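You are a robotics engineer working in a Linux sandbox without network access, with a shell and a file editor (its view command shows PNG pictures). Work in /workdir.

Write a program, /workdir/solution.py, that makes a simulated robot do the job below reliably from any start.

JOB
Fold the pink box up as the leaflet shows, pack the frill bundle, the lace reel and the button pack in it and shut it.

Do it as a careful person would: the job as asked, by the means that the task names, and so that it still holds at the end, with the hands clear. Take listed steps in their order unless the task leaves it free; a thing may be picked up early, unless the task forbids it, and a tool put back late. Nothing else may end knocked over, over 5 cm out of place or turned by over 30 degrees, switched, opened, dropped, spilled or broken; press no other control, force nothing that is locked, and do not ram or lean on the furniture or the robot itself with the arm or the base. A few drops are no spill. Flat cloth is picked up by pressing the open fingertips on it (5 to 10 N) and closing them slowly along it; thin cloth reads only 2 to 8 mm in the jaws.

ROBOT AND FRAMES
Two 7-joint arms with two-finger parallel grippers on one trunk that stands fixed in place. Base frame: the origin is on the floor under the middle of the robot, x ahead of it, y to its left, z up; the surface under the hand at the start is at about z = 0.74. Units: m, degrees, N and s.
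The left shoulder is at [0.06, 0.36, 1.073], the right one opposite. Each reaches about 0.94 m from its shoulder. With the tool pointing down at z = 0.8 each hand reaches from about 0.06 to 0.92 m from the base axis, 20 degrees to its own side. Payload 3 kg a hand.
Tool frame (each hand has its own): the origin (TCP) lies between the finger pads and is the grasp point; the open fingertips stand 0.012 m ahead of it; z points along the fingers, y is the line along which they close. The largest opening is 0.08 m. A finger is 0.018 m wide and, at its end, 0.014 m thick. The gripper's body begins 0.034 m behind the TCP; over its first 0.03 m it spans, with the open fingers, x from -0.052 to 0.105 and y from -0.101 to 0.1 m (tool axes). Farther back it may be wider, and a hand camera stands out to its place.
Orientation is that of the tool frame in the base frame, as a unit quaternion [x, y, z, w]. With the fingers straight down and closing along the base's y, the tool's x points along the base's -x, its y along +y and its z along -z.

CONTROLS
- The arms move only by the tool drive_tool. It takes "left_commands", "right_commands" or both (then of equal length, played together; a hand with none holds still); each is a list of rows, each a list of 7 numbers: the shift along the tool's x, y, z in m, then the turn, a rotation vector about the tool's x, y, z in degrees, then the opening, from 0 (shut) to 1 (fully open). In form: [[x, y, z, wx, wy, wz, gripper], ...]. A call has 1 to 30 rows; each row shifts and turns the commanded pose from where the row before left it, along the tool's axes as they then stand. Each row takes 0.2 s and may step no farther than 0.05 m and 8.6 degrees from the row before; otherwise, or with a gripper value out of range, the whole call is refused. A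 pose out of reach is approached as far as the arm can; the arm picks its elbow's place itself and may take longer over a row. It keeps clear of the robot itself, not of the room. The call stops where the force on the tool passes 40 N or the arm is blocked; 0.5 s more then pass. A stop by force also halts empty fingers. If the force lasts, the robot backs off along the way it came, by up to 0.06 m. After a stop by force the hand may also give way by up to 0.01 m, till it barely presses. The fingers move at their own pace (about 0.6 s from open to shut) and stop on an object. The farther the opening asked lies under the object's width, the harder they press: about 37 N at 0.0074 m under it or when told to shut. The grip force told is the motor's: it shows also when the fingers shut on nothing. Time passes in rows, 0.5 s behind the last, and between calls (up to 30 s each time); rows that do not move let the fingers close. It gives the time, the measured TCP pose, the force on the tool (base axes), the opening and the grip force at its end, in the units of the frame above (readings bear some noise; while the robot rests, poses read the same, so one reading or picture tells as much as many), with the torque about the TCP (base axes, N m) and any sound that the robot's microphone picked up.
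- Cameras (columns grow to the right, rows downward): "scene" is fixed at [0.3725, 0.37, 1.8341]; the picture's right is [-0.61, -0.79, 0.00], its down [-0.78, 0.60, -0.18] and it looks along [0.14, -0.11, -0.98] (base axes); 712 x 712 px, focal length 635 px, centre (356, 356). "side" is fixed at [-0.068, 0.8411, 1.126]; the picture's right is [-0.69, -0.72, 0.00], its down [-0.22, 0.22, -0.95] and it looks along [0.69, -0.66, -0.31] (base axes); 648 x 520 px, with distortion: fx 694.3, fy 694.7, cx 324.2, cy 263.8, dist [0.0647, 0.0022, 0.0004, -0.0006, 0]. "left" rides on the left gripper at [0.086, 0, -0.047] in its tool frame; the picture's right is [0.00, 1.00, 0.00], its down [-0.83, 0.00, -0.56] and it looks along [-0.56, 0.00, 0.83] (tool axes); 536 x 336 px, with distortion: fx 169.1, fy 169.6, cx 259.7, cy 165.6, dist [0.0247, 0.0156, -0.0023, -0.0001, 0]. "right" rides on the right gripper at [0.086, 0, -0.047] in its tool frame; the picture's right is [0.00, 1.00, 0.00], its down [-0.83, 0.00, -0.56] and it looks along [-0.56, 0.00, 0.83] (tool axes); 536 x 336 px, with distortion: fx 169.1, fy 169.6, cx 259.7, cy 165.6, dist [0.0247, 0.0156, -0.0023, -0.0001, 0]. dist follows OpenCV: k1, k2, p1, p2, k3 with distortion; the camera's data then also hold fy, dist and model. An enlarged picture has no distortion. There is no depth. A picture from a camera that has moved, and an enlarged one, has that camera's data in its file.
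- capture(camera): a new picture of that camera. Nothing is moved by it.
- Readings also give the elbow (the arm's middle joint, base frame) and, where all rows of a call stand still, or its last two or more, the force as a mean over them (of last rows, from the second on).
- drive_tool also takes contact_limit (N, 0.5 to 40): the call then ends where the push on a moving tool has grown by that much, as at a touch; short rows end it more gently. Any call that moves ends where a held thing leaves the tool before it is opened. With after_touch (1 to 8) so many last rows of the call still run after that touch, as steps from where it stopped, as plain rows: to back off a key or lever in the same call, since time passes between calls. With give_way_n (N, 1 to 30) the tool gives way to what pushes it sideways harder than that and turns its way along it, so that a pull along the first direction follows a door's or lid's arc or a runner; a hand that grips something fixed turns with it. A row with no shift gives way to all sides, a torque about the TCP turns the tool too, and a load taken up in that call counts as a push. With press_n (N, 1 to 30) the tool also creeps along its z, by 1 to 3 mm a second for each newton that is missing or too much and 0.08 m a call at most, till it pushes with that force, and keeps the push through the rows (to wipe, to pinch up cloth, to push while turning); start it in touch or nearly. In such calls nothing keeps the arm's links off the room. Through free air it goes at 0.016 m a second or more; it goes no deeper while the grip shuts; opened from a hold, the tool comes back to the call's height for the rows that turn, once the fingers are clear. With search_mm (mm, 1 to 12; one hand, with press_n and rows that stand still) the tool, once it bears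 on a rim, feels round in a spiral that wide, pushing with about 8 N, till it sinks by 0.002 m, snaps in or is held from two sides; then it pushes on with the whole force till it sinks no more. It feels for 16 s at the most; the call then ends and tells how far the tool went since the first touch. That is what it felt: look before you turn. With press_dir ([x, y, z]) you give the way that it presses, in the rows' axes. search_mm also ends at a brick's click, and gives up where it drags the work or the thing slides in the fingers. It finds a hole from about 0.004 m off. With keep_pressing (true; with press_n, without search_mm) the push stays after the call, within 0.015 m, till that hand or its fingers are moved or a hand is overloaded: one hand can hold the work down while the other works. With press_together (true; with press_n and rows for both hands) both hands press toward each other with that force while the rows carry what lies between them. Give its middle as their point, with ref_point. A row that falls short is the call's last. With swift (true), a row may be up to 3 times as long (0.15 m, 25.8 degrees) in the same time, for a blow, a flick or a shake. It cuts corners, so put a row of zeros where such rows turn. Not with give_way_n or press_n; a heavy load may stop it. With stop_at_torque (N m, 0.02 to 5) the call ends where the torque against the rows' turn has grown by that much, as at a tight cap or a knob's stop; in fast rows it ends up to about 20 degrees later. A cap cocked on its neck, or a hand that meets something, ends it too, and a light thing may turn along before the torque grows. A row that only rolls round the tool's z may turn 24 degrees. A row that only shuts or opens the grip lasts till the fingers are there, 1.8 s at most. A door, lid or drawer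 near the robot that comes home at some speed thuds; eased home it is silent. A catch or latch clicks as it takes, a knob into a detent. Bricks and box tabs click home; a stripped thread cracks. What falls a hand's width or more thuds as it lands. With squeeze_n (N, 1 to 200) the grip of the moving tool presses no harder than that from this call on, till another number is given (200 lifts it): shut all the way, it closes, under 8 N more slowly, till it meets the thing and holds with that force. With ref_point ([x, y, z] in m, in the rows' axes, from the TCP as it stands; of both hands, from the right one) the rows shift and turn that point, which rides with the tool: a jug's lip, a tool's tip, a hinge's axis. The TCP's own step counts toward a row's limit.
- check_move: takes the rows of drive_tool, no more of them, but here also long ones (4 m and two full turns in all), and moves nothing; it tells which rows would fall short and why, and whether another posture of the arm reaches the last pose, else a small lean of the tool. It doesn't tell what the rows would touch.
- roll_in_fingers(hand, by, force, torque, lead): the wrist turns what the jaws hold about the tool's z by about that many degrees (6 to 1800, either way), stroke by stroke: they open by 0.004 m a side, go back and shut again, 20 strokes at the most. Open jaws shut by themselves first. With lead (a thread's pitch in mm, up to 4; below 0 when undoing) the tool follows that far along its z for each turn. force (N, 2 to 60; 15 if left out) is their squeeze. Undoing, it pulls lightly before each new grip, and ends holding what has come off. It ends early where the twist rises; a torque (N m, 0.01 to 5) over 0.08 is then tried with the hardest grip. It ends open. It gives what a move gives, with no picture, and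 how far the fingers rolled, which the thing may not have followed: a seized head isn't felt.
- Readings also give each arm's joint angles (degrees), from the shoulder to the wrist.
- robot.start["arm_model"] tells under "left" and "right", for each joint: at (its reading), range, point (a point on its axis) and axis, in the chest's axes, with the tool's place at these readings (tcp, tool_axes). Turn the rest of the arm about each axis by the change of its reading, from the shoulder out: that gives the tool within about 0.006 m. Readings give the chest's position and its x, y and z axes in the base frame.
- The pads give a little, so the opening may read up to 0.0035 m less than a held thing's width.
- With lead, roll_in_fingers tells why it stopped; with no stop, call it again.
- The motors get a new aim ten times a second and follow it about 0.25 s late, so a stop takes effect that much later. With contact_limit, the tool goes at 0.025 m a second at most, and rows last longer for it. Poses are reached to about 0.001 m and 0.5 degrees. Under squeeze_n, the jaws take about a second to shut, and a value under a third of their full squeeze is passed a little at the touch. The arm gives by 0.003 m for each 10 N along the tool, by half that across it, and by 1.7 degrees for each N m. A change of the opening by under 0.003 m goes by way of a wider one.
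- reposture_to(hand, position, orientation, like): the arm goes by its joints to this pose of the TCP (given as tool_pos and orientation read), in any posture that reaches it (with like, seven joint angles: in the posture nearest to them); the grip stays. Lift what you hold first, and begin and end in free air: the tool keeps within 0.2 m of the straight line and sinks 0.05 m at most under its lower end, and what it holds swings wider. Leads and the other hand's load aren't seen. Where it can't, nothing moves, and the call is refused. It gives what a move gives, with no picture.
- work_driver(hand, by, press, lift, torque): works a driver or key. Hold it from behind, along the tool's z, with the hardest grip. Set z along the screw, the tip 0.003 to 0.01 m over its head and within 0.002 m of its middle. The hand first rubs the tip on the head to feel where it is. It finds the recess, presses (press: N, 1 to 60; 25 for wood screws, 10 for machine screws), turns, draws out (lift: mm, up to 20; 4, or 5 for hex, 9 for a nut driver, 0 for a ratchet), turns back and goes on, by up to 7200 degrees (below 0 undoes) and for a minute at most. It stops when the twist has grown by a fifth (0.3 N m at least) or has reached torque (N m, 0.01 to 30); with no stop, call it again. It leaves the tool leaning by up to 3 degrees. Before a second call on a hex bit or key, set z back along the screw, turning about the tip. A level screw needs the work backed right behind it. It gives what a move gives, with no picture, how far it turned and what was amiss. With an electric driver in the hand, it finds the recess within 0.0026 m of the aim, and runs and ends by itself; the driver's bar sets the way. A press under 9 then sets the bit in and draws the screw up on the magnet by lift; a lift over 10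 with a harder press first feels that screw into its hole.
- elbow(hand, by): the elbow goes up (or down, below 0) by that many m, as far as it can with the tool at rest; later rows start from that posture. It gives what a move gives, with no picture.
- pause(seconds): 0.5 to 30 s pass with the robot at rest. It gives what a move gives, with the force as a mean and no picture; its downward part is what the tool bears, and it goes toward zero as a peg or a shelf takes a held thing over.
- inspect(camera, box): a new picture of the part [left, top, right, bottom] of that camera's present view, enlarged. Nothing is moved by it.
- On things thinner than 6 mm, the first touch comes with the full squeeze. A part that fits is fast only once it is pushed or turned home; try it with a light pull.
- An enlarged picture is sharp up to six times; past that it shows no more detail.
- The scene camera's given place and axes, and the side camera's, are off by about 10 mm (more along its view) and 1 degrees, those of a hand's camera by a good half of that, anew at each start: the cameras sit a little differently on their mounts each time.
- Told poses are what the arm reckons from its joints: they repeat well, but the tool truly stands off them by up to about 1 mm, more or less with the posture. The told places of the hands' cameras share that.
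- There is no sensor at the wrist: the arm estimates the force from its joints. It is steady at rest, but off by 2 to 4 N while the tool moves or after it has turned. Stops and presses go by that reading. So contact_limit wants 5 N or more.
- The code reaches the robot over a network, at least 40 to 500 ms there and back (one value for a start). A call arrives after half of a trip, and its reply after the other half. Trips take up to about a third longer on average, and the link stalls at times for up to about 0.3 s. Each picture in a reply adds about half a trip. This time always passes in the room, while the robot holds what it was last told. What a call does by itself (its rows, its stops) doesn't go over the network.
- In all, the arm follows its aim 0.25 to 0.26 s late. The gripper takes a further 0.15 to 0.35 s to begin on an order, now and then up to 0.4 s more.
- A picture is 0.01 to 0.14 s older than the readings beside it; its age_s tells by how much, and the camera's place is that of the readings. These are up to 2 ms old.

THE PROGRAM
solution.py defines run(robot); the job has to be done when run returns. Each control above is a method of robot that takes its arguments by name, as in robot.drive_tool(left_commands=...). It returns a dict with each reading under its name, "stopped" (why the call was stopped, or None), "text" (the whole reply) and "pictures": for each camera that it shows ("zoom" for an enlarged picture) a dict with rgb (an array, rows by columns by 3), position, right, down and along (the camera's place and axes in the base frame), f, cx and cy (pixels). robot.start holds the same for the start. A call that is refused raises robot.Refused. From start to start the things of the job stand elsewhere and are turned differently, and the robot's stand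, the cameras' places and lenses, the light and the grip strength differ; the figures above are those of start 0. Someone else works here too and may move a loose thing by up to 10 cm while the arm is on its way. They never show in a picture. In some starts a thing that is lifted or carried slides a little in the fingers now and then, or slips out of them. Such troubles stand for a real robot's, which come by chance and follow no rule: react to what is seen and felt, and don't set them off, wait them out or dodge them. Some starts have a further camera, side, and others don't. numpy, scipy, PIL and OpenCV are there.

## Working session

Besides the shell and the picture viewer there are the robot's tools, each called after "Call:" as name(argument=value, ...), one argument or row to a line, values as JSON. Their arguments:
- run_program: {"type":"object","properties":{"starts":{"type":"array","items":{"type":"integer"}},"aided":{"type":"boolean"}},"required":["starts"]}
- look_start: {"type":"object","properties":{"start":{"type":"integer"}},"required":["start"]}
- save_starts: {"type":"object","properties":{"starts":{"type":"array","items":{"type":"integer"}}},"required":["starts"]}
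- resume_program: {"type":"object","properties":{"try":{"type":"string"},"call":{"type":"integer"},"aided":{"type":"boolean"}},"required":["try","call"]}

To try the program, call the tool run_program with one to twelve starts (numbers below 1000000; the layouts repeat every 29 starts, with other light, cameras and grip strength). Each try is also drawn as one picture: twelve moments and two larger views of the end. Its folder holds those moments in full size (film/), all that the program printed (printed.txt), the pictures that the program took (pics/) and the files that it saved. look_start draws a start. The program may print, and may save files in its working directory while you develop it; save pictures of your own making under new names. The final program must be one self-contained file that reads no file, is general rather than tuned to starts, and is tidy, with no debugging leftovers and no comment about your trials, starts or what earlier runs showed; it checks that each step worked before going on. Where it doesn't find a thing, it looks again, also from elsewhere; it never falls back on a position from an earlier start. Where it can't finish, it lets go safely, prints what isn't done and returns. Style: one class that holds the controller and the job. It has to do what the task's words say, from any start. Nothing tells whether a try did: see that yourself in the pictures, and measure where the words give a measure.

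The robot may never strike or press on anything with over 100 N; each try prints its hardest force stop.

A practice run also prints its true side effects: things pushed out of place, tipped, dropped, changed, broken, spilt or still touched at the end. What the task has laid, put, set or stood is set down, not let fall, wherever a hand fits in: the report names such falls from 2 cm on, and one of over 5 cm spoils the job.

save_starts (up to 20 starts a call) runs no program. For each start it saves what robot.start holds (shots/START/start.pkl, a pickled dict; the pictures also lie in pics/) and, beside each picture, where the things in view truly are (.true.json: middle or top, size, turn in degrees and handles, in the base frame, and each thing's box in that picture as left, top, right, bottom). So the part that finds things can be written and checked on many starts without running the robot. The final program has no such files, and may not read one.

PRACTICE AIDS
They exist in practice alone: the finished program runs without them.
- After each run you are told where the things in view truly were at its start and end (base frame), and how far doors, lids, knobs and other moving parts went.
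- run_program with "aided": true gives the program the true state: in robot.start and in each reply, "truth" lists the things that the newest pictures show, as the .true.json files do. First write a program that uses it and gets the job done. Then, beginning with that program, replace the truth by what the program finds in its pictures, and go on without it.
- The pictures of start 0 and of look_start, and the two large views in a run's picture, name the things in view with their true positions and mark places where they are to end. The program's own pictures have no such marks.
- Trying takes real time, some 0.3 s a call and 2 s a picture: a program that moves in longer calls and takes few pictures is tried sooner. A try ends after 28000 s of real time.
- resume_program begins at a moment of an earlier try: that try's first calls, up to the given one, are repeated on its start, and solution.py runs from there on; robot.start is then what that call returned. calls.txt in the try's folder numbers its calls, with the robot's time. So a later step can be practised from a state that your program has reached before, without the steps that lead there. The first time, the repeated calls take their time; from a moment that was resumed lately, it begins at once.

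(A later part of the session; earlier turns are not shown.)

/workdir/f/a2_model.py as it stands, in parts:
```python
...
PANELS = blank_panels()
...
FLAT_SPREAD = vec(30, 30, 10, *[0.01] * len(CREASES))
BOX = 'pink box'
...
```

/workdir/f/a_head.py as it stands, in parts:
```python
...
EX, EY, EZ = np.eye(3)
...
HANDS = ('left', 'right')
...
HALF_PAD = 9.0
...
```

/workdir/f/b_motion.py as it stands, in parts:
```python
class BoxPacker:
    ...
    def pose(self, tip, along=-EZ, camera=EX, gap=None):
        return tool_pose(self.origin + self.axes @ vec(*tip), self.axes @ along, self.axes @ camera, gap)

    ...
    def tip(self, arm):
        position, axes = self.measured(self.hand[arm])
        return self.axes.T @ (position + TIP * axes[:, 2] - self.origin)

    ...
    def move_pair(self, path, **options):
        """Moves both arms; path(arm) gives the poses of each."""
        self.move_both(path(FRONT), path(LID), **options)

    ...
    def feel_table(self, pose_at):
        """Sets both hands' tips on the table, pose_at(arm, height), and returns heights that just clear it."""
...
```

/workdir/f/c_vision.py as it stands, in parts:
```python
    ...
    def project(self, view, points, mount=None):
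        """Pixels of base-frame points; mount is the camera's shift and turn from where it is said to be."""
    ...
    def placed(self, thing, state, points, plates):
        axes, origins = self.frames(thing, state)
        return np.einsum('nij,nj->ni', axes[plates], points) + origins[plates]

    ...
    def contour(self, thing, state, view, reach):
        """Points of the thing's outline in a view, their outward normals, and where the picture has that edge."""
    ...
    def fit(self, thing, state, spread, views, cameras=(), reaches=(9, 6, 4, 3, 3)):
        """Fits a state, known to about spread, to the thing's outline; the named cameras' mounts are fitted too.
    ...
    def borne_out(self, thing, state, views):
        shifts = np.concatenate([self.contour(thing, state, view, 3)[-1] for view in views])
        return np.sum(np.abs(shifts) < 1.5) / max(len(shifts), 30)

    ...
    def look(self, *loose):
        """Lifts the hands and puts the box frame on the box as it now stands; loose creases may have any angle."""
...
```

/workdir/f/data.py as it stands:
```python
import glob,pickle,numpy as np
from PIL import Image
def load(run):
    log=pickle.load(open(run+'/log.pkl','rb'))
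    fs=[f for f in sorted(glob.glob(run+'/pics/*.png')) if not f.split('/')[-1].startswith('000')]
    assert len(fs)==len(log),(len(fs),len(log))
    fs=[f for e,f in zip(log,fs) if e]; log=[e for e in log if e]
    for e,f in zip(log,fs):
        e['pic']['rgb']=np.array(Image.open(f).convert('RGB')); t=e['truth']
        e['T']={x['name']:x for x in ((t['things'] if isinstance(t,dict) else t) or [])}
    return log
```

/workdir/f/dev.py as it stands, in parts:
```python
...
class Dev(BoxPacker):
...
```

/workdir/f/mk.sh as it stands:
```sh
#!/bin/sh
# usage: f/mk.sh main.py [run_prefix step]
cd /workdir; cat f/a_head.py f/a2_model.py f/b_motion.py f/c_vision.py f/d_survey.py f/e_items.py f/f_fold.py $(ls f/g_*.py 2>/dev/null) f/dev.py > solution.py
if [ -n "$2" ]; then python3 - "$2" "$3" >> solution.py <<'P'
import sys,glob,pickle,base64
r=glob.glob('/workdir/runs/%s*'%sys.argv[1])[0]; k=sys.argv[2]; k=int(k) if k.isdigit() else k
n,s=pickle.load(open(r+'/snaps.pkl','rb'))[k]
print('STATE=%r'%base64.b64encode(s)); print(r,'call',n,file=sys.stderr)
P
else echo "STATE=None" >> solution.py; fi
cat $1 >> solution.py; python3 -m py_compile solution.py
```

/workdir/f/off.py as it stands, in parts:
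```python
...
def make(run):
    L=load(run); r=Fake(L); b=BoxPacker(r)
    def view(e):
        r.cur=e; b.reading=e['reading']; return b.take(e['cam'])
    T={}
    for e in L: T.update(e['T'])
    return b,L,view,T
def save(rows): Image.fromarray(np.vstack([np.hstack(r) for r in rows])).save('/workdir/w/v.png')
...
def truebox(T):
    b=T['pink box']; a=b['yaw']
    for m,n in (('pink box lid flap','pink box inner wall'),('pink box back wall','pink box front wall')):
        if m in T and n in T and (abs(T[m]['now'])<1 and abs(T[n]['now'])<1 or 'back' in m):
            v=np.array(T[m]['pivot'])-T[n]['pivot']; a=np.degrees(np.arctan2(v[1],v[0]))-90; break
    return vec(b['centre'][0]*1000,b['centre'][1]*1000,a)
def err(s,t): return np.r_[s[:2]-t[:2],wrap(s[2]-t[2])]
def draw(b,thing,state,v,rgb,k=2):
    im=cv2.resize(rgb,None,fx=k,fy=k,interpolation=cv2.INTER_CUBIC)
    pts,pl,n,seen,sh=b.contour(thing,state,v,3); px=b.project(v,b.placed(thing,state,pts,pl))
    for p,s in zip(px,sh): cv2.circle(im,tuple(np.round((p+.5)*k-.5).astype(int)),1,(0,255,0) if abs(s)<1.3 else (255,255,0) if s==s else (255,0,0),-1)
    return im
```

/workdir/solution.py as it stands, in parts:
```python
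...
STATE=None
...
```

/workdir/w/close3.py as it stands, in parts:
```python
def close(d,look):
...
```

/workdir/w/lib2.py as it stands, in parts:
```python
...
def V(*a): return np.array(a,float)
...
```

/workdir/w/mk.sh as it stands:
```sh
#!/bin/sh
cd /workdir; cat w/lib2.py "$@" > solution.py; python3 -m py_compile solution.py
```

Call:
run_program(
  starts=[9,20,15,0],
  aided=true,
)

```text
start 9: the program ran to its end; ended at 113 s after 64 calls; force stops 0; side effects: none; picture: runs/035_start9/film.png
truly, at the start (base frame, m): pink box middle [0.565, 0.156, 0.741], turned 149.0 degrees; frill bundle middle [0.526, 0.456, 0.75], turned -107.0 degrees; pink box inside top [0.564, 0.155, 0.743], turned 149.0 degrees; lace reel middle [0.509, -0.227, 0.75], turned 30.0 degrees; button pack middle [0.643, -0.34, 0.75], turned -81.0 degrees; pink box right front ear middle [0.512, 0.315, 0.741], turned to -0.0 degrees (shut 90.0, open 0.0); pink box right side middle [0.456, 0.223, 0.741], turned to 0.0 degrees (shut 90.0, open 0.0); pink box front wall middle [0.621, 0.249, 0.741], turned to -0.0 degrees (shut 90.0, open 0.0); pink box wall top middle [0.637, 0.274, 0.741], turned to -0.0 degrees (shut 90.0, open 0.0); pink box inner wall middle [0.652, 0.299, 0.741], turned to -0.0 degrees (shut 90.0, open 0.0); pink box left lid wing middle [0.554, -0.088, 0.741], turned to 0.0 degrees (shut 90.0, open 0.0); pink box right back ear middle [0.4, 0.131, 0.741], turned to 0.0 degrees (shut 90.0, open 0.0); pink box lid flap middle [0.404, -0.108, 0.741], turned to 0.0 degrees (shut 90.0, open 0.0); pink box lid middle [0.455, -0.024, 0.741], turned to -0.0 degrees (shut 90.0, open 0.0); pink box back wall middle [0.509, 0.064, 0.741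], turned to -0.0 degrees (shut 90.0, open 0.0); pink box left back ear middle [0.618, -0.002, 0.741], turned to 0.0 degrees (shut 90.0, open 0.0)
truly, at the end (base frame, m): pink box middle [0.565, 0.156, 0.741], turned 149.0 degrees; frill bundle middle [0.526, 0.456, 0.75], turned -107.0 degrees; pink box inside top [0.564, 0.155, 0.743], turned 149.0 degrees; lace reel middle [0.509, -0.227, 0.75], turned 30.0 degrees; button pack middle [0.643, -0.34, 0.75], turned -81.0 degrees; pink box wall top middle [0.637, 0.274, 0.741], turned to -0.0 degrees (shut 90.0, open 0.0); pink box front wall middle [0.621, 0.249, 0.741], turned to -0.0 degrees (shut 90.0, open 0.0); pink box inner wall middle [0.652, 0.299, 0.741], turned to -0.0 degrees (shut 90.0, open 0.0); pink box lid flap middle [0.404, -0.108, 0.741], turned to 0.0 degrees (shut 90.0, open 0.0); pink box lid middle [0.455, -0.024, 0.741], turned to -0.0 degrees (shut 90.0, open 0.0); pink box right lid wing middle [0.353, 0.034, 0.741], turned to 0.0 degrees (shut 90.0, open 0.0); pink box right front ear middle [0.512, 0.315, 0.741], turned to -0.0 degrees (shut 90.0, open 0.0); pink box left lid wing middle [0.554, -0.088, 0.741], turned to 0.0 degrees (shut 90.0, open 0.0); pink box left front ear middle [0.73, 0.181, 0.741], turned to -0.0 degrees (shut 90.0, open 0.0); pink box back wall middle [0.509, 0.064, 0.741], turned to -0.0 degrees (shut 90.0, open 0.0); pink box right side middle [0.456, 0.223, 0.741], turned to 0.0 degrees (shut 90.0, open 0.0)
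truly, parts that move: pink box right front ear turns from 90 (shut) to 0 (open) degrees: -0 at the start, -0 to -0 on the way, -0 at the end; pink box right side turns from 90 (shut) to 0 (open) degrees: 0 at the start, 0 to 0 on the way, 0 at the end; pink box front wall turns from 90 (shut) to 0 (open) degrees: -0 at the start, -0 to -0 on the way, -0 at the end; pink box wall top turns from 90 (shut) to 0 (open) degrees: -0 at the start, -0 to -0 on the way, -0 at the end; pink box inner wall turns from 90 (shut) to 0 (open) degrees: -0 at the start, -0 to -0 on the way, -0 at the end; pink box left lid wing turns from 90 (shut) to 0 (open) degrees: 0 at the start, 0 to 0 on the way, 0 at the end; pink box right back ear turns from 90 (shut) to 0 (open) degrees: 0 at the start, 0 to 0 on the way, 0 at the end; pink box lid flap turns from 90 (shut) to 0 (open) degrees: 0 at the start, 0 to 0 on the way, 0 at the end
0 prepar; The views of the blank disagree; looking again.
The views of the blank disagree; looking again.
The views of the blank disagree; looking again.
The views of the blank disagree; looking again.
FAILED the flat box was not found
t 111.9 calls 64 bench 0  |0,1 y0 t0

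start 20: the program ran to its end; ended at 119 s after 70 calls; force stops 0; side effects: none; picture: runs/035_start20/film.png
truly, at the start (base frame, m): pink box middle [0.426, 0.13, 0.741], turned -160.0 degrees; frill bundle middle [0.494, 0.364, 0.75], turned 103.0 degrees; pink box inside top [0.427, 0.129, 0.743], turned -160.0 degrees; lace reel middle [0.596, -0.277, 0.75], turned -36.0 degrees; button pack middle [0.466, -0.29, 0.75], turned 88.0 degrees; pink box lid flap middle [0.533, -0.16, 0.741], turned to 0.0 degrees (shut 90.0, open 0.0); pink box lid middle [0.499, -0.068, 0.741], turned to 0.0 degrees (shut 90.0, open 0.0); box leaflet middle [0.744, 0.097, 0.873], turned -86.0 degrees; pink box left front ear middle [0.509, 0.276, 0.741], turned to -0.0 degrees (shut 90.0, open 0.0); pink box left side middle [0.546, 0.175, 0.741], turned to 0.0 degrees (shut 90.0, open 0.0); pink box right lid wing middle [0.39, -0.112, 0.741], turned to 0.0 degrees (shut 90.0, open 0.0); pink box left lid wing middle [0.61, -0.03, 0.741], turned to 0.0 degrees (shut 90.0, open 0.0); pink box back wall middle [0.463, 0.029, 0.741], turned to -0.0 degrees (shut 90.0, open 0.0); pink box left back ear middle [0.583, 0.074, 0.741], turned to 0.0 degrees (shut 90.0, open 0.0); pink box right back ear middle [0.343, -0.015, 0.741], turned to 0.0 degrees (shut 90.0, open 0.0); pink scarf middle [0.695, 0.508, 0.758], its own corners [[0.734, 0.483, 0.741], [0.795, 0.59, 0.741], [0.6, 0.601, 0.741], [0.566, 0.441, 0.741]], 37% lying open
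truly, at the end (base frame, m): pink box middle [0.401, 0.08, 0.741], turned -180.0 degrees; frill bundle middle [0.44, 0.454, 0.75], turned 91.0 degrees; pink box inside top [0.401, 0.078, 0.743], turned -180.0 degrees; lace reel middle [0.596, -0.277, 0.75], turned -36.0 degrees; button pack middle [0.458, -0.325, 0.75], turned 0.0 degrees; pink box right side middle [0.28, 0.079, 0.76], turned to 43.6 degrees (shut 90.0, open 0.0); pink box right back ear middle [0.28, -0.028, 0.76], turned to 0.0 degrees (shut 90.0, open 0.0); pink box right front ear middle [0.28, 0.187, 0.76], turned to 0.1 degrees (shut 90.0, open 0.0); pink box back wall middle [0.401, -0.029, 0.742], turned to 0.0 degrees (shut 90.0, open 0.0); pink box front wall middle [0.4, 0.188, 0.742], turned to 0.2 degrees (shut 90.0, open 0.0); pink box wall top middle [0.4, 0.218, 0.742], turned to -0.0 degrees (shut 90.0, open 0.0); pink box inner wall middle [0.4, 0.247, 0.742], turned to -0.0 degrees (shut 90.0, open 0.0); pink box left front ear middle [0.521, 0.188, 0.759], turned to 0.0 degrees (shut 90.0, open 0.0); pink box right lid wing middle [0.284, -0.135, 0.742], turned to 0.5 degrees (shut 90.0, open 0.0); pink box left side middle [0.522, 0.08, 0.76], turned to 42.6 degrees (shut 90.0, open 0.0); pink box lid middle [0.401, -0.132, 0.742], turned to -0.0 degrees (shut 90.0, open 0.0)
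truly, parts that move: pink box lid flap turns from 90 (shut) to 0 (open) degrees: 0 at the start, -0.1 to 0 on the way, -0 at the end; pink box lid turns from 90 (shut) to 0 (open) degrees: 0 at the start, 0 to 0.3 on the way, -0 at the end; pink box left front ear turns from 90 (shut) to 0 (open) degrees: -0 at the start, -0 to -0 on the way, 0 at the end; pink box left side turns from 90 (shut) to 0 (open) degrees: 0 at the start, 0 to 77.6 on the way, 42.6 at the end; pink box right lid wing turns from 90 (shut) to 0 (open) degrees: 0 at the start, 0 to 0.5 on the way, 0.5 at the end; pink box left lid wing turns from 90 (shut) to 0 (open) degrees: 0 at the start, 0 to 0.2 on the way, 0.2 at the end; pink box back wall turns from 90 (shut) to 0 (open) degrees: -0 at the start, -0.1 to 0.1 on the way, 0 at the end; pink box left back ear turns from 90 (shut) to 0 (open) degrees: 0 at the start, 0 to 0 on the way, 0 at the end
0 prepar;   frill z368 0.67 e[-4.7  0.9 -0.4]
  look 0.91 e[-1.4  0.2  0.4]  
1 clear_;   frill z189 0.88 e[-3.   7.  -0.9]
  frill z109 0.77 e[-5.9  9.8 -1.3]
  butto z109 0.61 e[-1.5 -2.7  0.7]
2 slide_;   look 0.90 e[-1.4  0.2  0.3]  
  look 0.89 e[-1.1 -0.4  0.5]  
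3 start_;   look 0.91 e[-2.3 -0.4  0.1] sF=41/43 sN=39/44 
4 crease;   STOP 70: F(-2,-150,200) F(0,-1,2) g79.4 L(98,7,114) F(0,-2,2) g44.1 sF=43 sN=44 |-2,-0 y-0 t0
    ['right hand out of reach, approached as far as the arm can: row 7 (row 7: the arm would meet the other arm; short by 0.01 m and 0.0 degrees)']
FAILED a pose is out of reach
t 119.3 calls 70 bench 400 sF=43 sN=44 |-2,-0 y-0 t0

start 15: the program ran to its end; ended at 225 s after 123 calls; force stops 0; side effects: box left side is still touched; picture: runs/035_start15/film.png
truly, at the start (base frame, m): pink box middle [0.461, -0.08, 0.741], turned 24.0 degrees; frill bundle middle [0.507, 0.34, 0.75], turned 96.0 degrees; pink box inside top [0.461, -0.078, 0.743], turned 24.0 degrees; lace reel middle [0.499, -0.544, 0.75], turned -15.0 degrees; button pack middle [0.4, -0.47, 0.75], turned -50.0 degrees; box leaflet middle [0.815, -0.066, 0.873], turned -103.0 degrees; pink box right side middle [0.579, -0.028, 0.741], turned to 0.0 degrees (shut 90.0, open 0.0); pink box right front ear middle [0.622, -0.126, 0.741], turned to -0.0 degrees (shut 90.0, open 0.0); pink box right back ear middle [0.535, 0.071, 0.741], turned to 0.0 degrees (shut 90.0, open 0.0); pink box inner wall middle [0.53, -0.233, 0.741], turned to -0.0 degrees (shut 90.0, open 0.0); pink box left front ear middle [0.388, -0.23, 0.741], turned to -0.0 degrees (shut 90.0, open 0.0); pink box wall top middle [0.518, -0.206, 0.741], turned to -0.0 degrees (shut 90.0, open 0.0); pink box right lid wing middle [0.482, 0.164, 0.741], turned to 0.0 degrees (shut 90.0, open 0.0); pink box front wall middle [0.505, -0.179, 0.741], turned to -0.0 degrees (shut 90.0, open 0.0); pink box back wall middle [0.418, 0.019,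 0.741], turned to -0.0 degrees (shut 90.0, open 0.0); yellow t-shirt middle [0.672, -0.544, 0.748], its own corners (two of the hem, then the upper outer ends) [[0.738, -0.423, 0.742], [0.731, -0.424, 0.756], [0.809, -0.524, 0.749], [0.819, -0.535, 0.75]], the middle of its top edge [0.576, -0.446, 0.763], 32% lying open
truly, at the end (base frame, m): pink box middle [0.437, -0.082, 0.742], turned -2.0 degrees; frill bundle middle [0.45, 0.369, 0.75], turned 92.0 degrees; pink box inside top [0.437, -0.08, 0.743], turned -2.0 degrees; lace reel middle [0.499, -0.544, 0.75], turned -15.0 degrees; button pack middle [0.4, -0.47, 0.75], turned -50.0 degrees; pink box left back ear middle [0.365, 0.003, 0.77], turned to 82.9 degrees (shut 90.0, open 0.0); pink box left side middle [0.333, -0.078, 0.768], turned to 85.1 degrees (shut 90.0, open 0.0); pink box left front ear middle [0.329, -0.185, 0.768], turned to 0.0 degrees (shut 90.0, open 0.0); pink box back wall middle [0.441, 0.026, 0.742], turned to 0.0 degrees (shut 90.0, open 0.0); pink box front wall middle [0.433, -0.19, 0.742], turned to 0.0 degrees (shut 90.0, open 0.0); pink box wall top middle [0.432, -0.22, 0.742], turned to -0.0 degrees (shut 90.0, open 0.0); pink box inner wall middle [0.431, -0.249, 0.742], turned to -0.0 degrees (shut 90.0, open 0.0); pink box left lid wing middle [0.328, 0.137, 0.742], turned to 0.3 degrees (shut 90.0, open 0.0); pink box right back ear middle [0.518, -0.003, 0.773], turned to 83.7 degrees (shut 90.0, open 0.0); pink box lid middle [0.445, 0.129, 0.742], turned to 0.0 degrees (shut 90.0, open 0.0); pink box right front ear middle [0.512, -0.168, 0.773], turned to 80.2 degrees (shut 90.0, open 0.0)
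truly, parts that move: pink box right side turns from 90 (shut) to 0 (open) degrees: 0 at the start, 0 to 132.5 on the way, 78.4 at the end; pink box right front ear turns from 90 (shut) to 0 (open) degrees: -0 at the start, -0 to 140 on the way, 80.2 at the end; pink box right back ear turns from 90 (shut) to 0 (open) degrees: 0 at the start, 0 to 145 on the way, 83.7 at the end; pink box inner wall turns from 90 (shut) to 0 (open) degrees: -0 at the start, -0 to -0 on the way, -0 at the end; pink box left front ear turns from 90 (shut) to 0 (open) degrees: -0 at the start, -0 to -0 on the way, 0 at the end; pink box wall top turns from 90 (shut) to 0 (open) degrees: -0 at the start, -0 to -0 on the way, -0 at the end; pink box right lid wing turns from 90 (shut) to 0 (open) degrees: 0 at the start, 0 to 0.3 on the way, 0.3 at the end; pink box front wall turns from 90 (shut) to 0 (open) degrees: -0 at the start, -0 to 0.2 on the way, 0 at the end
0 prepar;   frill z368 0.50 e[ 0.1  0.3 -4.8]
1 clear_;   frill z108 0.61 e[-0.3  5.2 -2.6]
2 slide_; 3 start_; 4 crease; 5 crease; 6 fold_e; 7 fold_e; 8 fold_e; 9 fold_e;   STOP 123: F(129,-114,73) F(4,3,-2) g0.0 L(103,54,39) F(1,-1,-1) g2.5 sF=78 eFf=80 eFb=84 sN=85 eNb=83 |-2,1 y0 t0
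    ['right hand out of reach, approached as far as the arm can: row 4 (row 4: the arm would meet the other arm; short by 0.013 m and 0.0 degrees)']
FAILED a pose is out of reach
t 225.4 calls 123 bench 425.0 sF=78 eFf=80 eFb=84 sN=85 eNb=83 |-2,1 y0 t0

start 0: the program ran to its end; ended at 126 s after 63 calls; force stops 1, the hardest at 40 N; side effects: none; picture: runs/035_start0/film.png
truly, at the start (base frame, m): pink box middle [0.589, 0.255, 0.741], turned 166.0 degrees; frill bundle middle [0.509, 0.54, 0.75], turned -177.0 degrees; pink box inside top [0.589, 0.253, 0.743], turned 166.0 degrees; lace reel middle [0.628, -0.276, 0.75], turned -14.0 degrees; button pack middle [0.641, -0.136, 0.75], turned -23.0 degrees; pink box right side middle [0.465, 0.287, 0.741], turned to 0.0 degrees (shut 90.0, open 0.0); pink box right front ear middle [0.492, 0.391, 0.741], turned to -0.0 degrees (shut 90.0, open 0.0); pink box right back ear middle [0.439, 0.182, 0.741], turned to 0.0 degrees (shut 90.0, open 0.0); pink box lid flap middle [0.513, -0.045, 0.741], turned to 0.0 degrees (shut 90.0, open 0.0); pink box front wall middle [0.616, 0.36, 0.741], turned to -0.0 degrees (shut 90.0, open 0.0); pink box lid middle [0.537, 0.05, 0.741], turned to 0.0 degrees (shut 90.0, open 0.0); pink box wall top middle [0.623, 0.389, 0.741], turned to -0.0 degrees (shut 90.0, open 0.0); pink box back wall middle [0.563, 0.15, 0.741], turned to -0.0 degrees (shut 90.0, open 0.0); pink box right lid wing middle [0.423, 0.076, 0.741], turned to 0.0 degrees (shut 90.0, open 0.0); pink box inner wall middle [0.63, 0.417, 0.741], turned to -0.0 degrees (shut 90.0, open 0.0); pink box left lid wing middle [0.65, 0.018, 0.741], turned to 0.0 degrees (shut 90.0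, open 0.0)
truly, at the end (base frame, m): pink box middle [0.589, 0.255, 0.741], turned 166.0 degrees; frill bundle middle [0.514, 0.56, 0.75], turned -179.0 degrees; pink box inside top [0.589, 0.253, 0.743], turned 166.0 degrees; lace reel middle [0.558, -0.33, 0.75], turned -14.0 degrees; button pack middle [0.47, -0.343, 0.75], turned 91.0 degrees; pink box lid flap middle [0.513, -0.045, 0.741], turned to 0.0 degrees (shut 90.0, open 0.0); pink box inner wall middle [0.63, 0.417, 0.741], turned to -0.0 degrees (shut 90.0, open 0.0); pink box wall top middle [0.623, 0.389, 0.741], turned to -0.0 degrees (shut 90.0, open 0.0); pink box front wall middle [0.616, 0.36, 0.741], turned to -0.0 degrees (shut 90.0, open 0.0); pink box lid middle [0.537, 0.05, 0.741], turned to 0.0 degrees (shut 90.0, open 0.0); pink box left front ear middle [0.74, 0.328, 0.741], turned to -0.0 degrees (shut 90.0, open 0.0); pink box right front ear middle [0.492, 0.391, 0.741], turned to -0.0 degrees (shut 90.0, open 0.0); pink box left lid wing middle [0.65, 0.018, 0.741], turned to 0.0 degrees (shut 90.0, open 0.0); pink box right lid wing middle [0.423, 0.076, 0.741], turned to 0.0 degrees (shut 90.0, open 0.0); pink scarf middle [0.795, 0.608, 0.758], its own corners [[0.834, 0.583, 0.741], [0.895, 0.69, 0.741], [0.7, 0.701, 0.741], [0.666, 0.541, 0.741]], 37% lying open; pink box back wall middle [0.563, 0.15, 0.741], turned to -0.0 degrees (shut 90.0, open 0.0)
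truly, parts that move: pink box right side turns from 90 (shut) to 0 (open) degrees: 0 at the start, 0 to 0 on the way, 0 at the end; pink box right front ear turns from 90 (shut) to 0 (open) degrees: -0 at the start, -0 to -0 on the way, -0 at the end; pink box right back ear turns from 90 (shut) to 0 (open) degrees: 0 at the start, 0 to 0 on the way, 0 at the end; pink box lid flap turns from 90 (shut) to 0 (open) degrees: 0 at the start, 0 to 0 on the way, 0 at the end; pink box front wall turns from 90 (shut) to 0 (open) degrees: -0 at the start, -0 to -0 on the way, -0 at the end; pink box lid turns from 90 (shut) to 0 (open) degrees: 0 at the start, 0 to 0 on the way, 0 at the end; pink box wall top turns from 90 (shut) to 0 (open) degrees: -0 at the start, -0 to -0 on the way, -0 at the end; pink box back wall turns from 90 (shut) to 0 (open) degrees: -0 at the start, -0 to -0 on the way, -0 at the end
0 prepar;   frill z368 0.57 e[ 2.7 -5.1 -2.9]
1 clear_;   frill z189 0.79 e[-2.   2.1  5.6]
  frill z108 0.50 e[-5.   0.8 -1.2]
2 slide_;   STOP 63: F(1,-209,1) F(1,2,-2) g80.0 L(-2,346,0) F(-1,3,-0) g79.6  |1,-0 y0 t0
    []
FAILED stopped in row 5 (right hand): the force on the tool passed its limit at 40 N (the readings are from after the stop); the commanded pose is now the measured one
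t 126.3 calls 63 bench 470  |1,-0 y0 t0
```

```bash
cd /workdir && tail -n 8 runs/035_start0/calls.txt | cut -c1-420; ls runs/035_start0 runs/035_start15/film
```

```text
56 116.2 s drive_tool
57 116.7 s capture
58 117.4 s capture
59 120.0 s drive_tool
60 121.6 s drive_tool
61 123.2 s drive_tool
62 124.4 s drive_tool
63 126.3 s drive_tool
runs/035_start0:
calls.txt
film
film.png
log.pkl
pics
printed.txt
snaps.pkl
solution.py

runs/035_start15/film:
00_0s.png
01_19s.png
02_35s.png
03_53s.png
04_69s.png
05_88s.png
06_99s.png
07_129s.png
08_147s.png
09_173s.png
10_195s.png
11_225s.png
```

View /workdir/runs/035_start15/film.png

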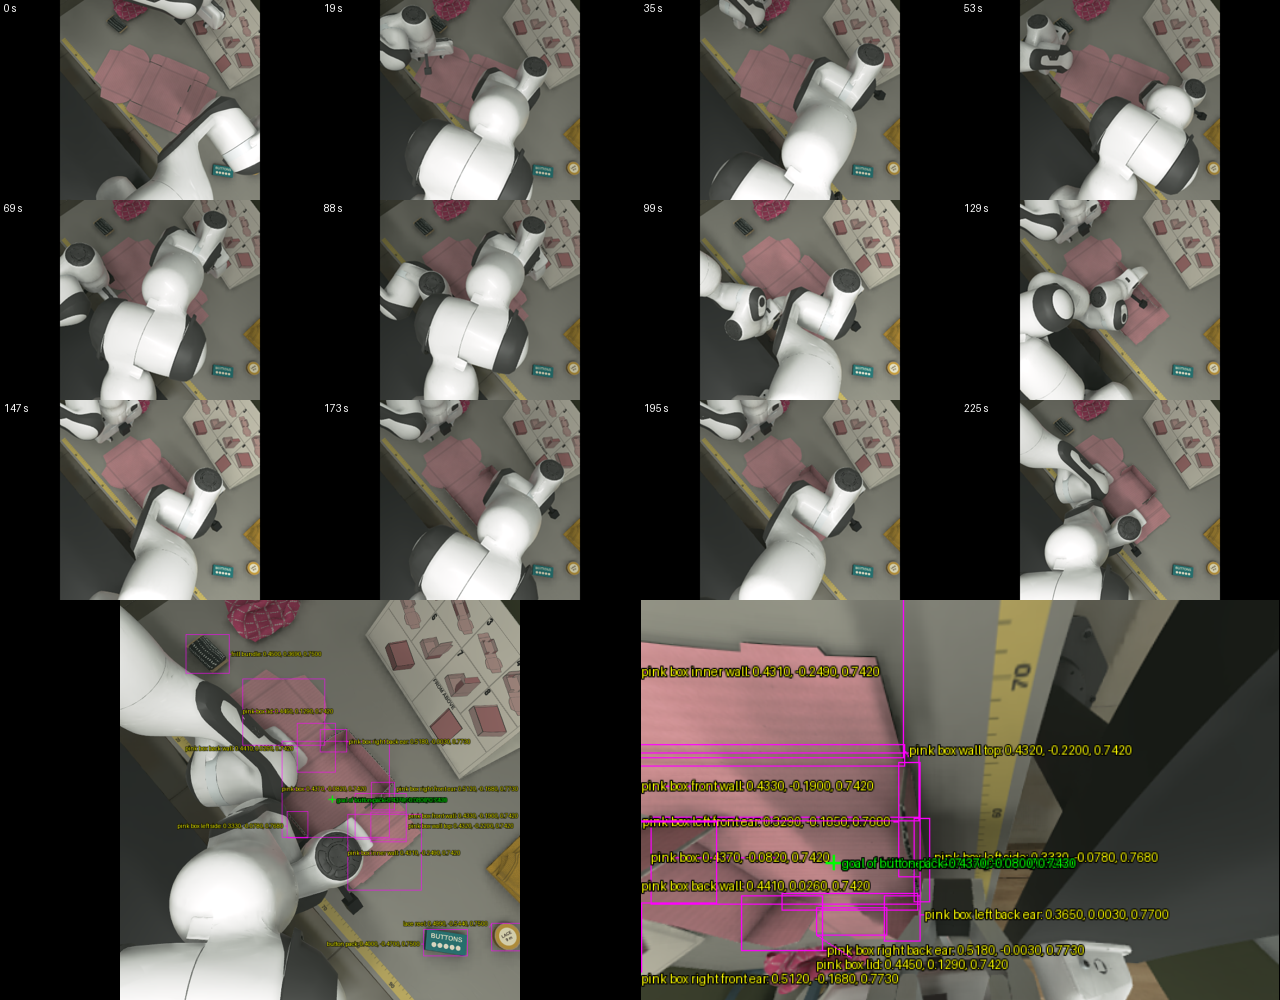

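```bash
cd /workdir && python3 - <<'E'
import pickle,numpy as np
for r in ('035_start15','035_start20','034_start28'):
    L=pickle.load(open(f'runs/{r}/log.pkl','rb')); print(r); last=None
    for e in L:
        if not e or e['reading']['t']==last: continue
        R=e['reading']; last=R['t']; f=lambda v,k=1:','.join('%.0f'%(x*k) for x in v)
        print(' ',e['tag'][:6],*[f"{h[0]} p({f(R[h+'_tool_pos'],1000)}) e({f(R[h+'_elbow'],1000)}) j({f(R[h+'_joint angles'])})" for h in('left','right')])
E
python3 - <<'E'
import pickle
s=pickle.load(open('/workdir/shots/0/start.pkl','rb')); print(s['arm_model']['right'])
E
```

```text
035_start15
  prepar l p(423,450,1042) e(23,381,1397) j(2,-21,-14,142,-8,72,-7) r p(422,-450,1042) e(28,-354,1398) j(-12,-20,-0,142,-3,72,-11)
  prepar l p(430,179,982) e(47,350,1399) j(17,-16,9,150,4,46,24) r p(429,-201,982) e(29,-334,1397) j(4,-19,20,152,9,46,17)
  prepar l p(470,159,952) e(109,335,1395) j(25,-5,2,144,0,41,-64) r p(470,-182,952) e(99,-335,1396) j(13,-7,11,146,2,41,-68)
  prepar l p(350,176,822) e(139,312,1386) j(27,2,5,166,-1,13,-56) r p(517,-210,822) e(225,-319,1352) j(11,17,7,141,-5,23,-68)
  prepar l p(354,167,862) e(94,327,1396) j(21,-7,13,165,4,22,86) r p(513,-201,862) e(185,-300,1368) j(34,11,-14,142,5,28,70)
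  prepar l p(358,158,952) e(38,398,1397) j(43,-22,-9,161,-6,41,-28) r p(522,-219,953) e(134,-338,1390) j(25,-1,-8,139,0,42,-97)
  clear_ l p(507,340,882) e(159,345,1384) j(34,4,-31,148,4,29,-89) r p(522,-219,953) e(134,-338,1390) j(25,-1,-8,139,0,42,-97)
  clear_ l p(509,343,801) e(227,301,1348) j(30,19,-24,145,24,19,-98) r p(522,-219,953) e(134,-338,1390) j(25,-1,-8,139,0,42,-97)
  slide_ l p(357,158,952) e(34,395,1397) j(40,-22,-7,161,-4,41,-29) r p(522,-219,952) e(134,-338,1390) j(25,-1,-8,139,0,42,-97)
  slide_ l p(425,181,952) e(-27,140,1298) j(-48,-48,76,149,56,62,-104) r p(425,-229,952) e(58,-386,1399) j(33,-17,-15,156,-7,40,-66)
  start_ l p(428,181,952) e(75,366,1399) j(35,-13,-9,153,-3,40,-62) r p(426,-229,951) e(60,-389,1398) j(36,-17,-17,156,-7,40,-65)
  crease l p(430,180,953) e(75,363,1399) j(33,-13,-7,152,-2,40,-63) r p(425,-230,952) e(60,-390,1398) j(36,-17,-17,156,-7,40,-64)
  crease l p(433,180,952) e(77,361,1399) j(33,-12,-7,152,-2,40,-63) r p(429,-231,952) e(58,-377,1399) j(28,-16,-10,156,-4,41,-67)
  fold_e l p(437,180,953) e(77,353,1399) j(26,-11,-0,151,0,40,-66) r p(429,-231,953) e(59,-380,1399) j(31,-16,-12,156,-5,41,-66)
  fold_e l p(439,179,952) e(78,351,1399) j(26,-11,-0,151,-0,40,-66) r p(429,-231,953) e(49,-350,1399) j(11,-16,8,156,4,41,-72)
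  fold_e l p(441,180,953) e(83,358,1399) j(32,-11,-7,150,-2,40,-65) r p(430,-231,953) e(48,-343,1399) j(7,-16,13,155,5,41,-73)
035_start20
  prepar l p(423,450,1042) e(26,365,1398) j(-6,-20,-6,142,-5,72,-10) r p(423,-450,1041) e(23,-380,1397) j(1,-21,-13,142,-7,72,-7)
  prepar l p(430,251,982) e(20,350,1397) j(6,-21,10,155,5,46,12) r p(430,-129,982) e(65,-338,1399) j(19,-12,14,146,4,45,29)
  prepar l p(470,231,952) e(89,351,1398) j(18,-9,-0,149,-0,40,-72) r p(470,-110,952) e(124,-320,1391) j(23,-1,8,140,0,42,-59)
  prepar l p(375,263,822) e(140,336,1389) j(17,0,-0,168,-1,12,-72) r p(522,-132,822) e(233,-287,1340) j(20,20,5,134,-4,26,-61)
  prepar l p(379,253,862) e(87,338,1398) j(7,-9,13,168,6,21,70) r p(518,-123,862) e(189,-259,1356) j(48,16,-20,134,10,31,75)
  prepar l p(372,271,952) e(-10,414,1387) j(26,-30,-12,167,-9,42,-47) r p(515,-114,951) e(153,-308,1382) j(33,4,-4,133,0,43,-82)
  clear_ l p(489,366,882) e(146,359,1388) j(25,1,-26,151,0,28,-78) r p(515,-114,951) e(152,-308,1382) j(33,4,-4,133,0,43,-82)
  clear_ l p(491,372,802) e(222,324,1354) j(23,16,-20,149,19,17,-93) r p(515,-114,951) e(152,-308,1382) j(33,4,-4,133,0,43,-82)
  clear_ l p(440,465,842) e(160,376,1383) j(13,4,-27,157,5,20,-109) r p(466,-289,882) e(133,-350,1391) j(22,-2,-13,154,-1,28,-78)
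  clear_ l p(440,465,842) e(160,376,1383) j(13,4,-27,157,5,20,-109) r p(466,-290,802) e(207,-319,1362) j(21,13,-9,153,9,14,-85)
  slide_ l p(372,271,952) e(-15,395,1389) j(20,-29,-5,167,-4,42,-51) r p(515,-113,951) e(148,-296,1381) j(58,5,-30,132,4,44,-84)
  slide_ l p(400,229,952) e(-51,127,1273) j(-47,-56,71,156,58,66,-112) r p(400,-179,952) e(83,-429,1391) j(64,-21,-38,156,-19,42,-47)
  start_ l p(399,229,952) e(1,305,1389) j(-9,-24,33,160,20,42,-83) r p(401,-179,952) e(84,-429,1391) j(64,-21,-38,156,-19,42,-48)
034_start28
  prepar l p(423,449,1042) e(26,367,1398) j(-5,-20,-7,142,-5,72,-9) r p(422,-450,1041) e(22,-387,1396) j(5,-21,-17,142,-9,72,-6)
  prepar l p(500,296,982) e(83,352,1399) j(4,-10,5,145,1,46,8) r p(499,-84,982) e(139,-312,1386) j(23,2,9,131,-1,48,33)
  prepar l p(540,276,952) e(140,346,1389) j(9,-0,1,138,-0,42,-80) r p(539,-64,952) e(188,-297,1367) j(18,12,14,123,-4,46,-56)
  clear_ l p(441,416,882) e(111,370,1395) j(-4,-5,-4,159,-1,27,3) r p(539,-64,952) e(188,-297,1367) j(18,12,14,123,-4,46,-56)
  clear_ l p(437,416,802) e(196,375,1369) j(-5,10,-3,158,3,11,0) r p(539,-64,952) e(188,-297,1367) j(18,12,14,123,-4,46,-56)
  clear_ l p(424,454,842) e(146,382,1387) j(-12,1,-3,161,0,18,-14) r p(364,-270,882) e(44,-349,1399) j(9,-17,9,171,6,26,12)
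  clear_ l p(424,455,842) e(146,382,1387) j(-12,1,-3,161,0,18,-14) r p(363,-268,802) e(163,-336,1382) j(6,4,9,170,-6,6,21)
  clear_ l p(424,455,842) e(146,382,1387) j(-12,1,-3,161,0,18,-14) r p(320,-106,882) e(64,-317,1397) j(18,-10,29,162,11,27,8)
  clear_ l p(424,455,842) e(146,382,1387) j(-12,1,-3,161,0,18,-14) r p(316,-104,802) e(172,-291,1372) j(18,10,22,161,-20,11,31)
  slide_ l p(478,322,952) e(80,358,1399) j(6,-11,-0,151,-0,40,-73) r p(565,-80,951) e(218,-327,1357) j(-6,16,36,120,-13,48,-64)
  slide_ l p(430,229,952) e(53,356,1399) j(16,-16,4,156,2,40,-72) r p(431,-180,952) e(47,-299,1394) j(-15,-16,42,152,16,42,-76)
  start_ l p(430,228,952) e(53,358,1400) j(17,-16,3,156,1,40,-71) r p(432,-180,952) e(51,-306,1395) j(-11,-15,38,152,14,42,-74)
  crease l p(430,229,951) e(53,358,1400) j(17,-16,2,156,1,40,-71) r p(433,-180,952) e(59,-321,1397) j(-1,-13,28,152,10,41,-71)
  crease l p(430,228,952) e(48,343,1399) j(7,-16,13,155,5,40,-74) r p(434,-180,952) e(60,-322,1397) j(-1,-13,28,151,9,41,-71)
  fold_e l p(429,228,952) e(46,342,1399) j(7,-16,13,156,6,40,-74) r p(433,-180,952) e(55,-312,1396) j(-7,-14,34,152,12,41,-74)
  fold_e l p(426,228,952) e(41,334,1398) j(2,-17,19,156,8,40,-75) r p(432,-180,952) e(52,-308,1395) j(-10,-15,37,152,14,41,-74)
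{'at': [30.26, -2.05, 5.25, 128.02, 0.21, 54.02, 35.46], 'range': [[-164.0, 164.0], [-99.0, 99.0], [-164.0, 164.0], [6.0, 174.0], [-164.0, 164.0], [-33.0, 179.0], [-209.0, 119.0]], 'point': [[0.06, -0.36, 0.0], [0.06, -0.36, 0.0], [0.0502, -0.3657, 0.3158], [0.1173, -0.3178, 0.3187], [0.4101, -0.1096, 0.16], [0.4101, -0.1096, 0.16], [0.4819, -0.0587, 0.053]], 'axis': [[0.0, 0.0, 1.0], [-0.5039, 0.8638, 0.0], [-0.0309, -0.0181, 0.9994], [-0.5807, 0.8141, -0.0033], [0.66, 0.4684, -0.5874], [-0.579, 0.8153, -0.0003], [0.0004, -0.0002, -1.0]], 'slides': [False, False, False, False, False, False, False], 'tcp': [0.4819, -0.0587, -0.047], 'tool_axes': [[-1.0, 0.0013, -0.0004], [0.0013, 1.0, -0.0002], [0.0004, -0.0002, -1.0]]}
```

```bash
cd /workdir && cat > f/t9.py <<'E'
exec(open('/workdir/f/off.py').read())
ims=[]
for run in sorted(glob.glob('runs/035*')):
    b,L,view,T=make(run); V=[view(e) for e in L[:11]]; t=truebox(L[2]['T']); close=V[3:11]
    b.hand=L[10]['hand']; st=np.r_[t,np.zeros(14)]
    st,_=b.fit(BOX,st,FLAT_SPREAD,close[:4],HANDS); e4=err(st,t); m4=np.r_[b.mounts['left'],b.mounts['right']]
    st,_=b.fit(BOX,st,FLAT_SPREAD,close,HANDS,(9,6,4,3,3,3))
    print(run[-7:],e4,err(st,t),np.round([b.borne_out(BOX,st,[v])*100 for v in close]).astype(int),[len(b.contour(BOX,st,v,3)[-1]) for v in close])
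    print('   ',m4,'\n   ',np.r_[b.mounts['left'],b.mounts['right']])
    if run.endswith('t9'): ims=[draw(b,BOX,st,v,e['pic']['rgb'],1) for v,e in zip(close,L[3:11])]
save([ims[0::2][1:],ims[1::2][1:]])
E
python3 f/t9.py
cat > f/m2.py <<'E'
def run(robot):
    d=Dev(robot,STATE); d.verbose=True; d.look()
    ends = {FRONT: -194.4 - HALF_PAD, LID: 332 + HALF_PAD}
    at=lambda arm,height,clear=12: d.pose((0, ends[arm] + arm * clear, height), camera=arm * EY, gap=80)
    try:
        d.move_pair(lambda arm: [at(arm, 90), at(arm, 25)]); h=d.feel_table(at); print(h)
        for c in (8,5,3,2,1,0,-1): d.move_pair(lambda arm: [at(arm, h[arm], c)], step=2.5, still=2); print(d.tip(-1),d.tip(1),d.reading['right_joint angles'])
    except RuntimeError as e: print(e)
E
f/mk.sh f/m2.py 035_start0 2
```

```text
_start0 [ 1.6 -0.1 -0.2] [ 1.7 -0.2 -0.3] [95 99 97 99 83 82 71 91] [365, 391, 415, 397, 189, 183, 100, 129]
    [ 0.1  1.4  0.8 -0.1 -0.2 -0.1  4.7  1.9  0.1  0.1 -0.5  0.1] 
    [-0.2  2.1  0.2 -0.1 -0.1 -0.   5.1  2.6 -0.4  0.1 -0.6  0.1]
start15 [ 0.6 -1.2 -0.6] [ 1.  -0.9 -0.3] [ 99 100  95 100  98  99  97 100] [291, 326, 383, 408, 211, 161, 125, 96]
    [-5.4  0.3  4.8 -0.  -0.2  0.2  0.1 -6.   2.7  0.3 -0.6  0.3] 
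    [-5.7  0.5  3.8  0.1 -0.1  0.  -0.4 -4.9  1.9  0.3 -0.5  0.1]
start20 [-1.8  0.7  0.2] [-1.2  0.4  0.1] [ 96 100  81  99  72  69  85  87] [321, 388, 399, 448, 172, 207, 96, 135]
    [-8.6 -4.4  9.6 -1.2  0.3 -0.1  2.6 -0.4 -5.8 -0.3  0.1  0.3] 
    [-7.2 -4.7  9.7 -1.3  0.2 -0.2  2.9  0.4 -6.6 -0.2 -0.   0.4]
_start9 [ 0.9  0.6 -0.3] [ 1.2  0.1 -0.6] [77 95 99 90 79 89 50 97] [356, 377, 383, 447, 170, 250, 96, 132]
    [-1.2  3.   9.4 -0.1 -0.2  0.6  0.1  5.3  4.4 -0.2  0.7  0.1] 
    [-0.9  5.   8.7  0.  -0.2  0.6  1.4  6.   3.2 -0.1  0.4  0. ]/workdir/runs/035_start0 call 55
```

View /workdir/w/v.png

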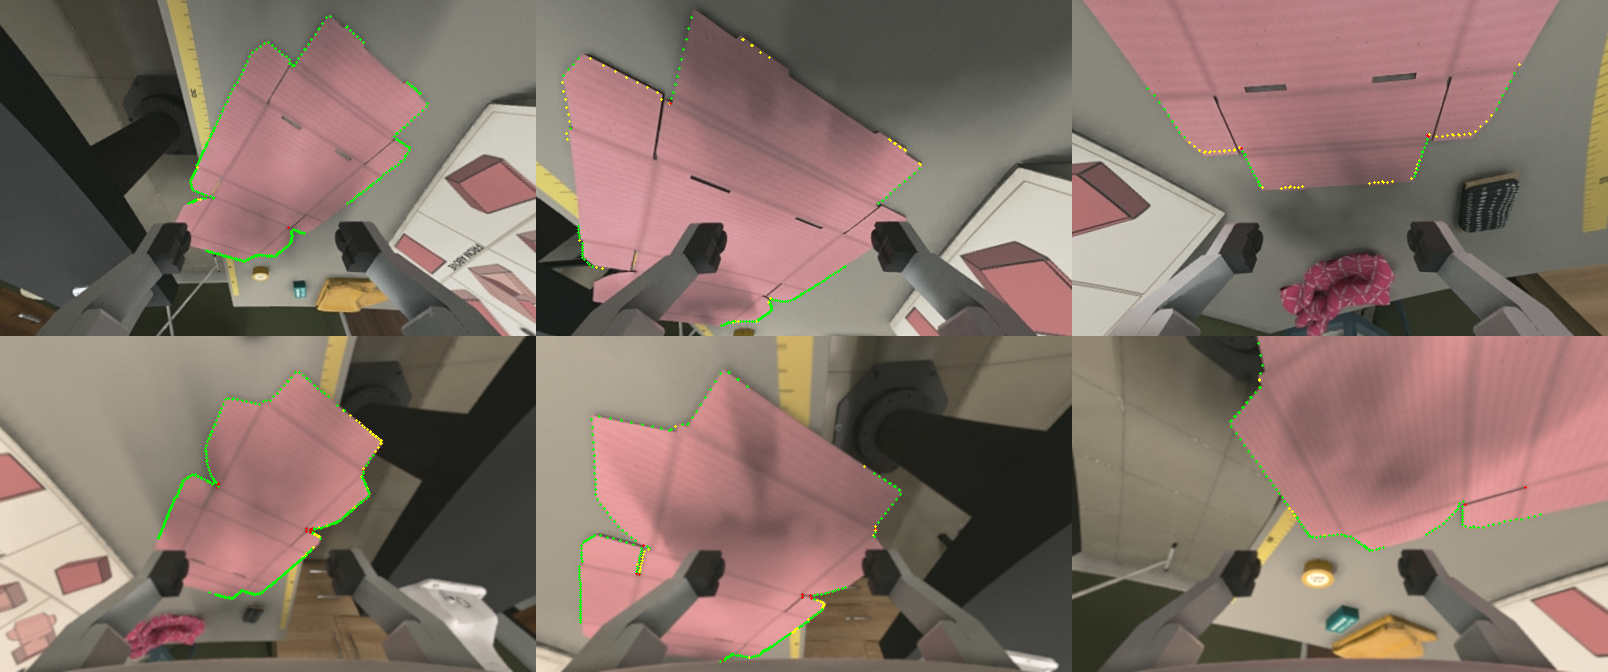

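```bash
cd /workdir && cat > f/t3.py <<'E'
exec(open('/workdir/f/off.py').read())
from scipy.optimize import least_squares
D=[]
for run in sorted(glob.glob('runs/035*')):
    b,L,view,T=make(run); V=[view(e) for e in L[:11]]; t=truebox(L[2]['T']); close=V[3:11]; b.hand=L[10]['hand']
    st,_=b.fit(BOX,np.r_[t,np.zeros(14)],FLAT_SPREAD,close,HANDS,(9,6,4,3,3,3))
    M=[]
    for v in close:
        c=b.contour(BOX,st,v,4); k=np.isfinite(c[-1]); M.append([x[k] for x in c[:-1]])
    D.append((b,close,M,st,t))
names=list(PANELS); grp=lambda n:n if isinstance(n,str) else n[0]+(str(n[2]) if len(n)>2 else '')
G=sorted({grp(n) for n in names}); gi=np.array([G.index(grp(n)) for n in names])
def res(p,use):
    g=p[:2*len(G)].reshape(-1,2)*use[0]; x=p[2*len(G):2*len(G)+5]*use[1]; q=p[2*len(G)+5:].reshape(len(D),-1); R=[]
    for (b,close,M,st,t),u in zip(D,q):
        s=np.r_[t+u[:3],np.zeros(14)]
        for v,(pts,pl,n,seen) in zip(close,M):
            P=pts+np.c_[np.sign(pts[:,0])*g[gi[pl],0],g[gi[pl],1],np.full(len(pl),x[4])]
            w=dict(v); w['focal']=v['focal']*(1+(x[0]+u[15+(v['camera']=='right')]*use[2])/100); w['centre']=v['centre']+x[2:4]
            R.append(np.sum((b.project(w,b.placed(BOX,s,P,pl),u[3:9] if v['camera']=='left' else u[9:15])-seen)*n,1)+x[1])
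        R.append(u[:3]*(10,10,20)); R.append(u[15:])
    return np.concatenate(R+[p[:2*len(G)+5]*0.5])
for use in ((0,0,0),(1,0,0),(1,1,0),(1,1,1)):
    p0=np.r_[np.zeros(2*len(G)+5),np.concatenate([np.r_[0,0,0,d[0].mounts['left'],d[0].mounts['right'],0,0] for d in D])]
    r=least_squares(res,p0,args=(use,),loss='soft_l1',f_scale=1,max_nfev=12); p=r.x
    print(use,'rms %.2f'%np.sqrt(np.mean(r.fun**2)),{g:p[2*i:2*i+2].round(1).tolist() for i,g in enumerate(G) if abs(p[2*i:2*i+2]).max()>0.05},'f%,edge,cx,cy,z',p[2*len(G):2*len(G)+5].round(2).tolist())
    print(p[2*len(G)+5:].reshape(len(D),-1)[:,[0,1,2,5,11,15,16]].tolist() and p[2*len(G)+5:].reshape(len(D),-1)[:,[0,1,2,5,11,15,16]].ravel())
E
python3 f/t3.py
```

```text
(0, 0, 0) rms 0.79 {} f%,edge,cx,cy,z [0.0, 0.0, 0.0, 0.0, 0.0]
[ 1.6  0.  -0.2 -0.2 -0.6  0.   0.   0.9 -0.9 -0.3  3.8  2.   0.   0.  -1.   0.8  0.1 10.3 -6.8  0.   0.   1.2  0.7 -0.5  8.2  3.3  0.   0. ]
(1, 0, 0) rms 0.55 {'back wall': [0.8, 0.2], 'ear-1': [1.8, -2.3], 'ear1': [1.7, -0.4], 'flap': [1.5, 0.1], 'front wall': [1.1, -3.1], 'inner wall': [1.3, -3.1], 'lid': [1.2, 0.5], 'side': [1.6, -1.4], 'wall top': [1.1, -0.1], 'wing': [2.0, -0.5]} f%,edge,cx,cy,z [0.0, -0.0, 0.0, -0.0, -0.0]
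[ 1.3 -1.  -0.2 -2.9 -3.  -0.   0.   0.4  0.  -0.3  2.1 -0.7  0.  -0.  -0.5  0.   0.1  8.6 -9.2 -0.  -0.   0.8 -0.  -0.5  5.8  1.6  0.   0. ]
(1, 1, 0) rms 0.53 {'back wall': [0.2, -0.2], 'ear-1': [1.4, -1.9], 'ear1': [1.4, -0.8], 'flap': [1.2, -0.3], 'front wall': [0.6, -2.7], 'inner wall': [0.9, -2.7], 'lid': [0.7, 0.1], 'side': [1.0, -1.6], 'wall top': [0.7, -0.1], 'wing': [1.4, -0.6]} f%,edge,cx,cy,z [-0.07, 0.29, 0.03, 0.13, -7.21]
[ 1.3 -0.9 -0.2  3.3  3.2  0.  -0.   0.3  0.  -0.3  8.4  5.5  0.  -0.  -0.6 -0.1  0.1 14.9 -3.1  0.  -0.   0.8  0.  -0.5 12.   7.9  0.   0. ]
(1, 1, 1) rms 0.53 {'back wall': [0.2, -0.3], 'ear-1': [1.3, -1.9], 'ear1': [1.4, -0.8], 'flap': [1.2, -0.3], 'front wall': [0.6, -2.8], 'inner wall': [0.9, -2.7], 'lid': [0.7, 0.1], 'side': [1.0, -1.6], 'wall top': [0.6, -0.1], 'wing': [1.4, -0.6]} f%,edge,cx,cy,z [-0.03, 0.28, -0.1, 0.13, -2.44]
[ 1.3 -0.9 -0.2 -0.4 -0.2 -0.1 -0.3  0.3 -0.  -0.3  3.1  0.2  0.7  0.6 -0.6 -0.1  0.1 11.1 -7.4 -0.1  0.1  0.8 -0.  -0.5  8.9  4.3 -0.5 -0.2]
```

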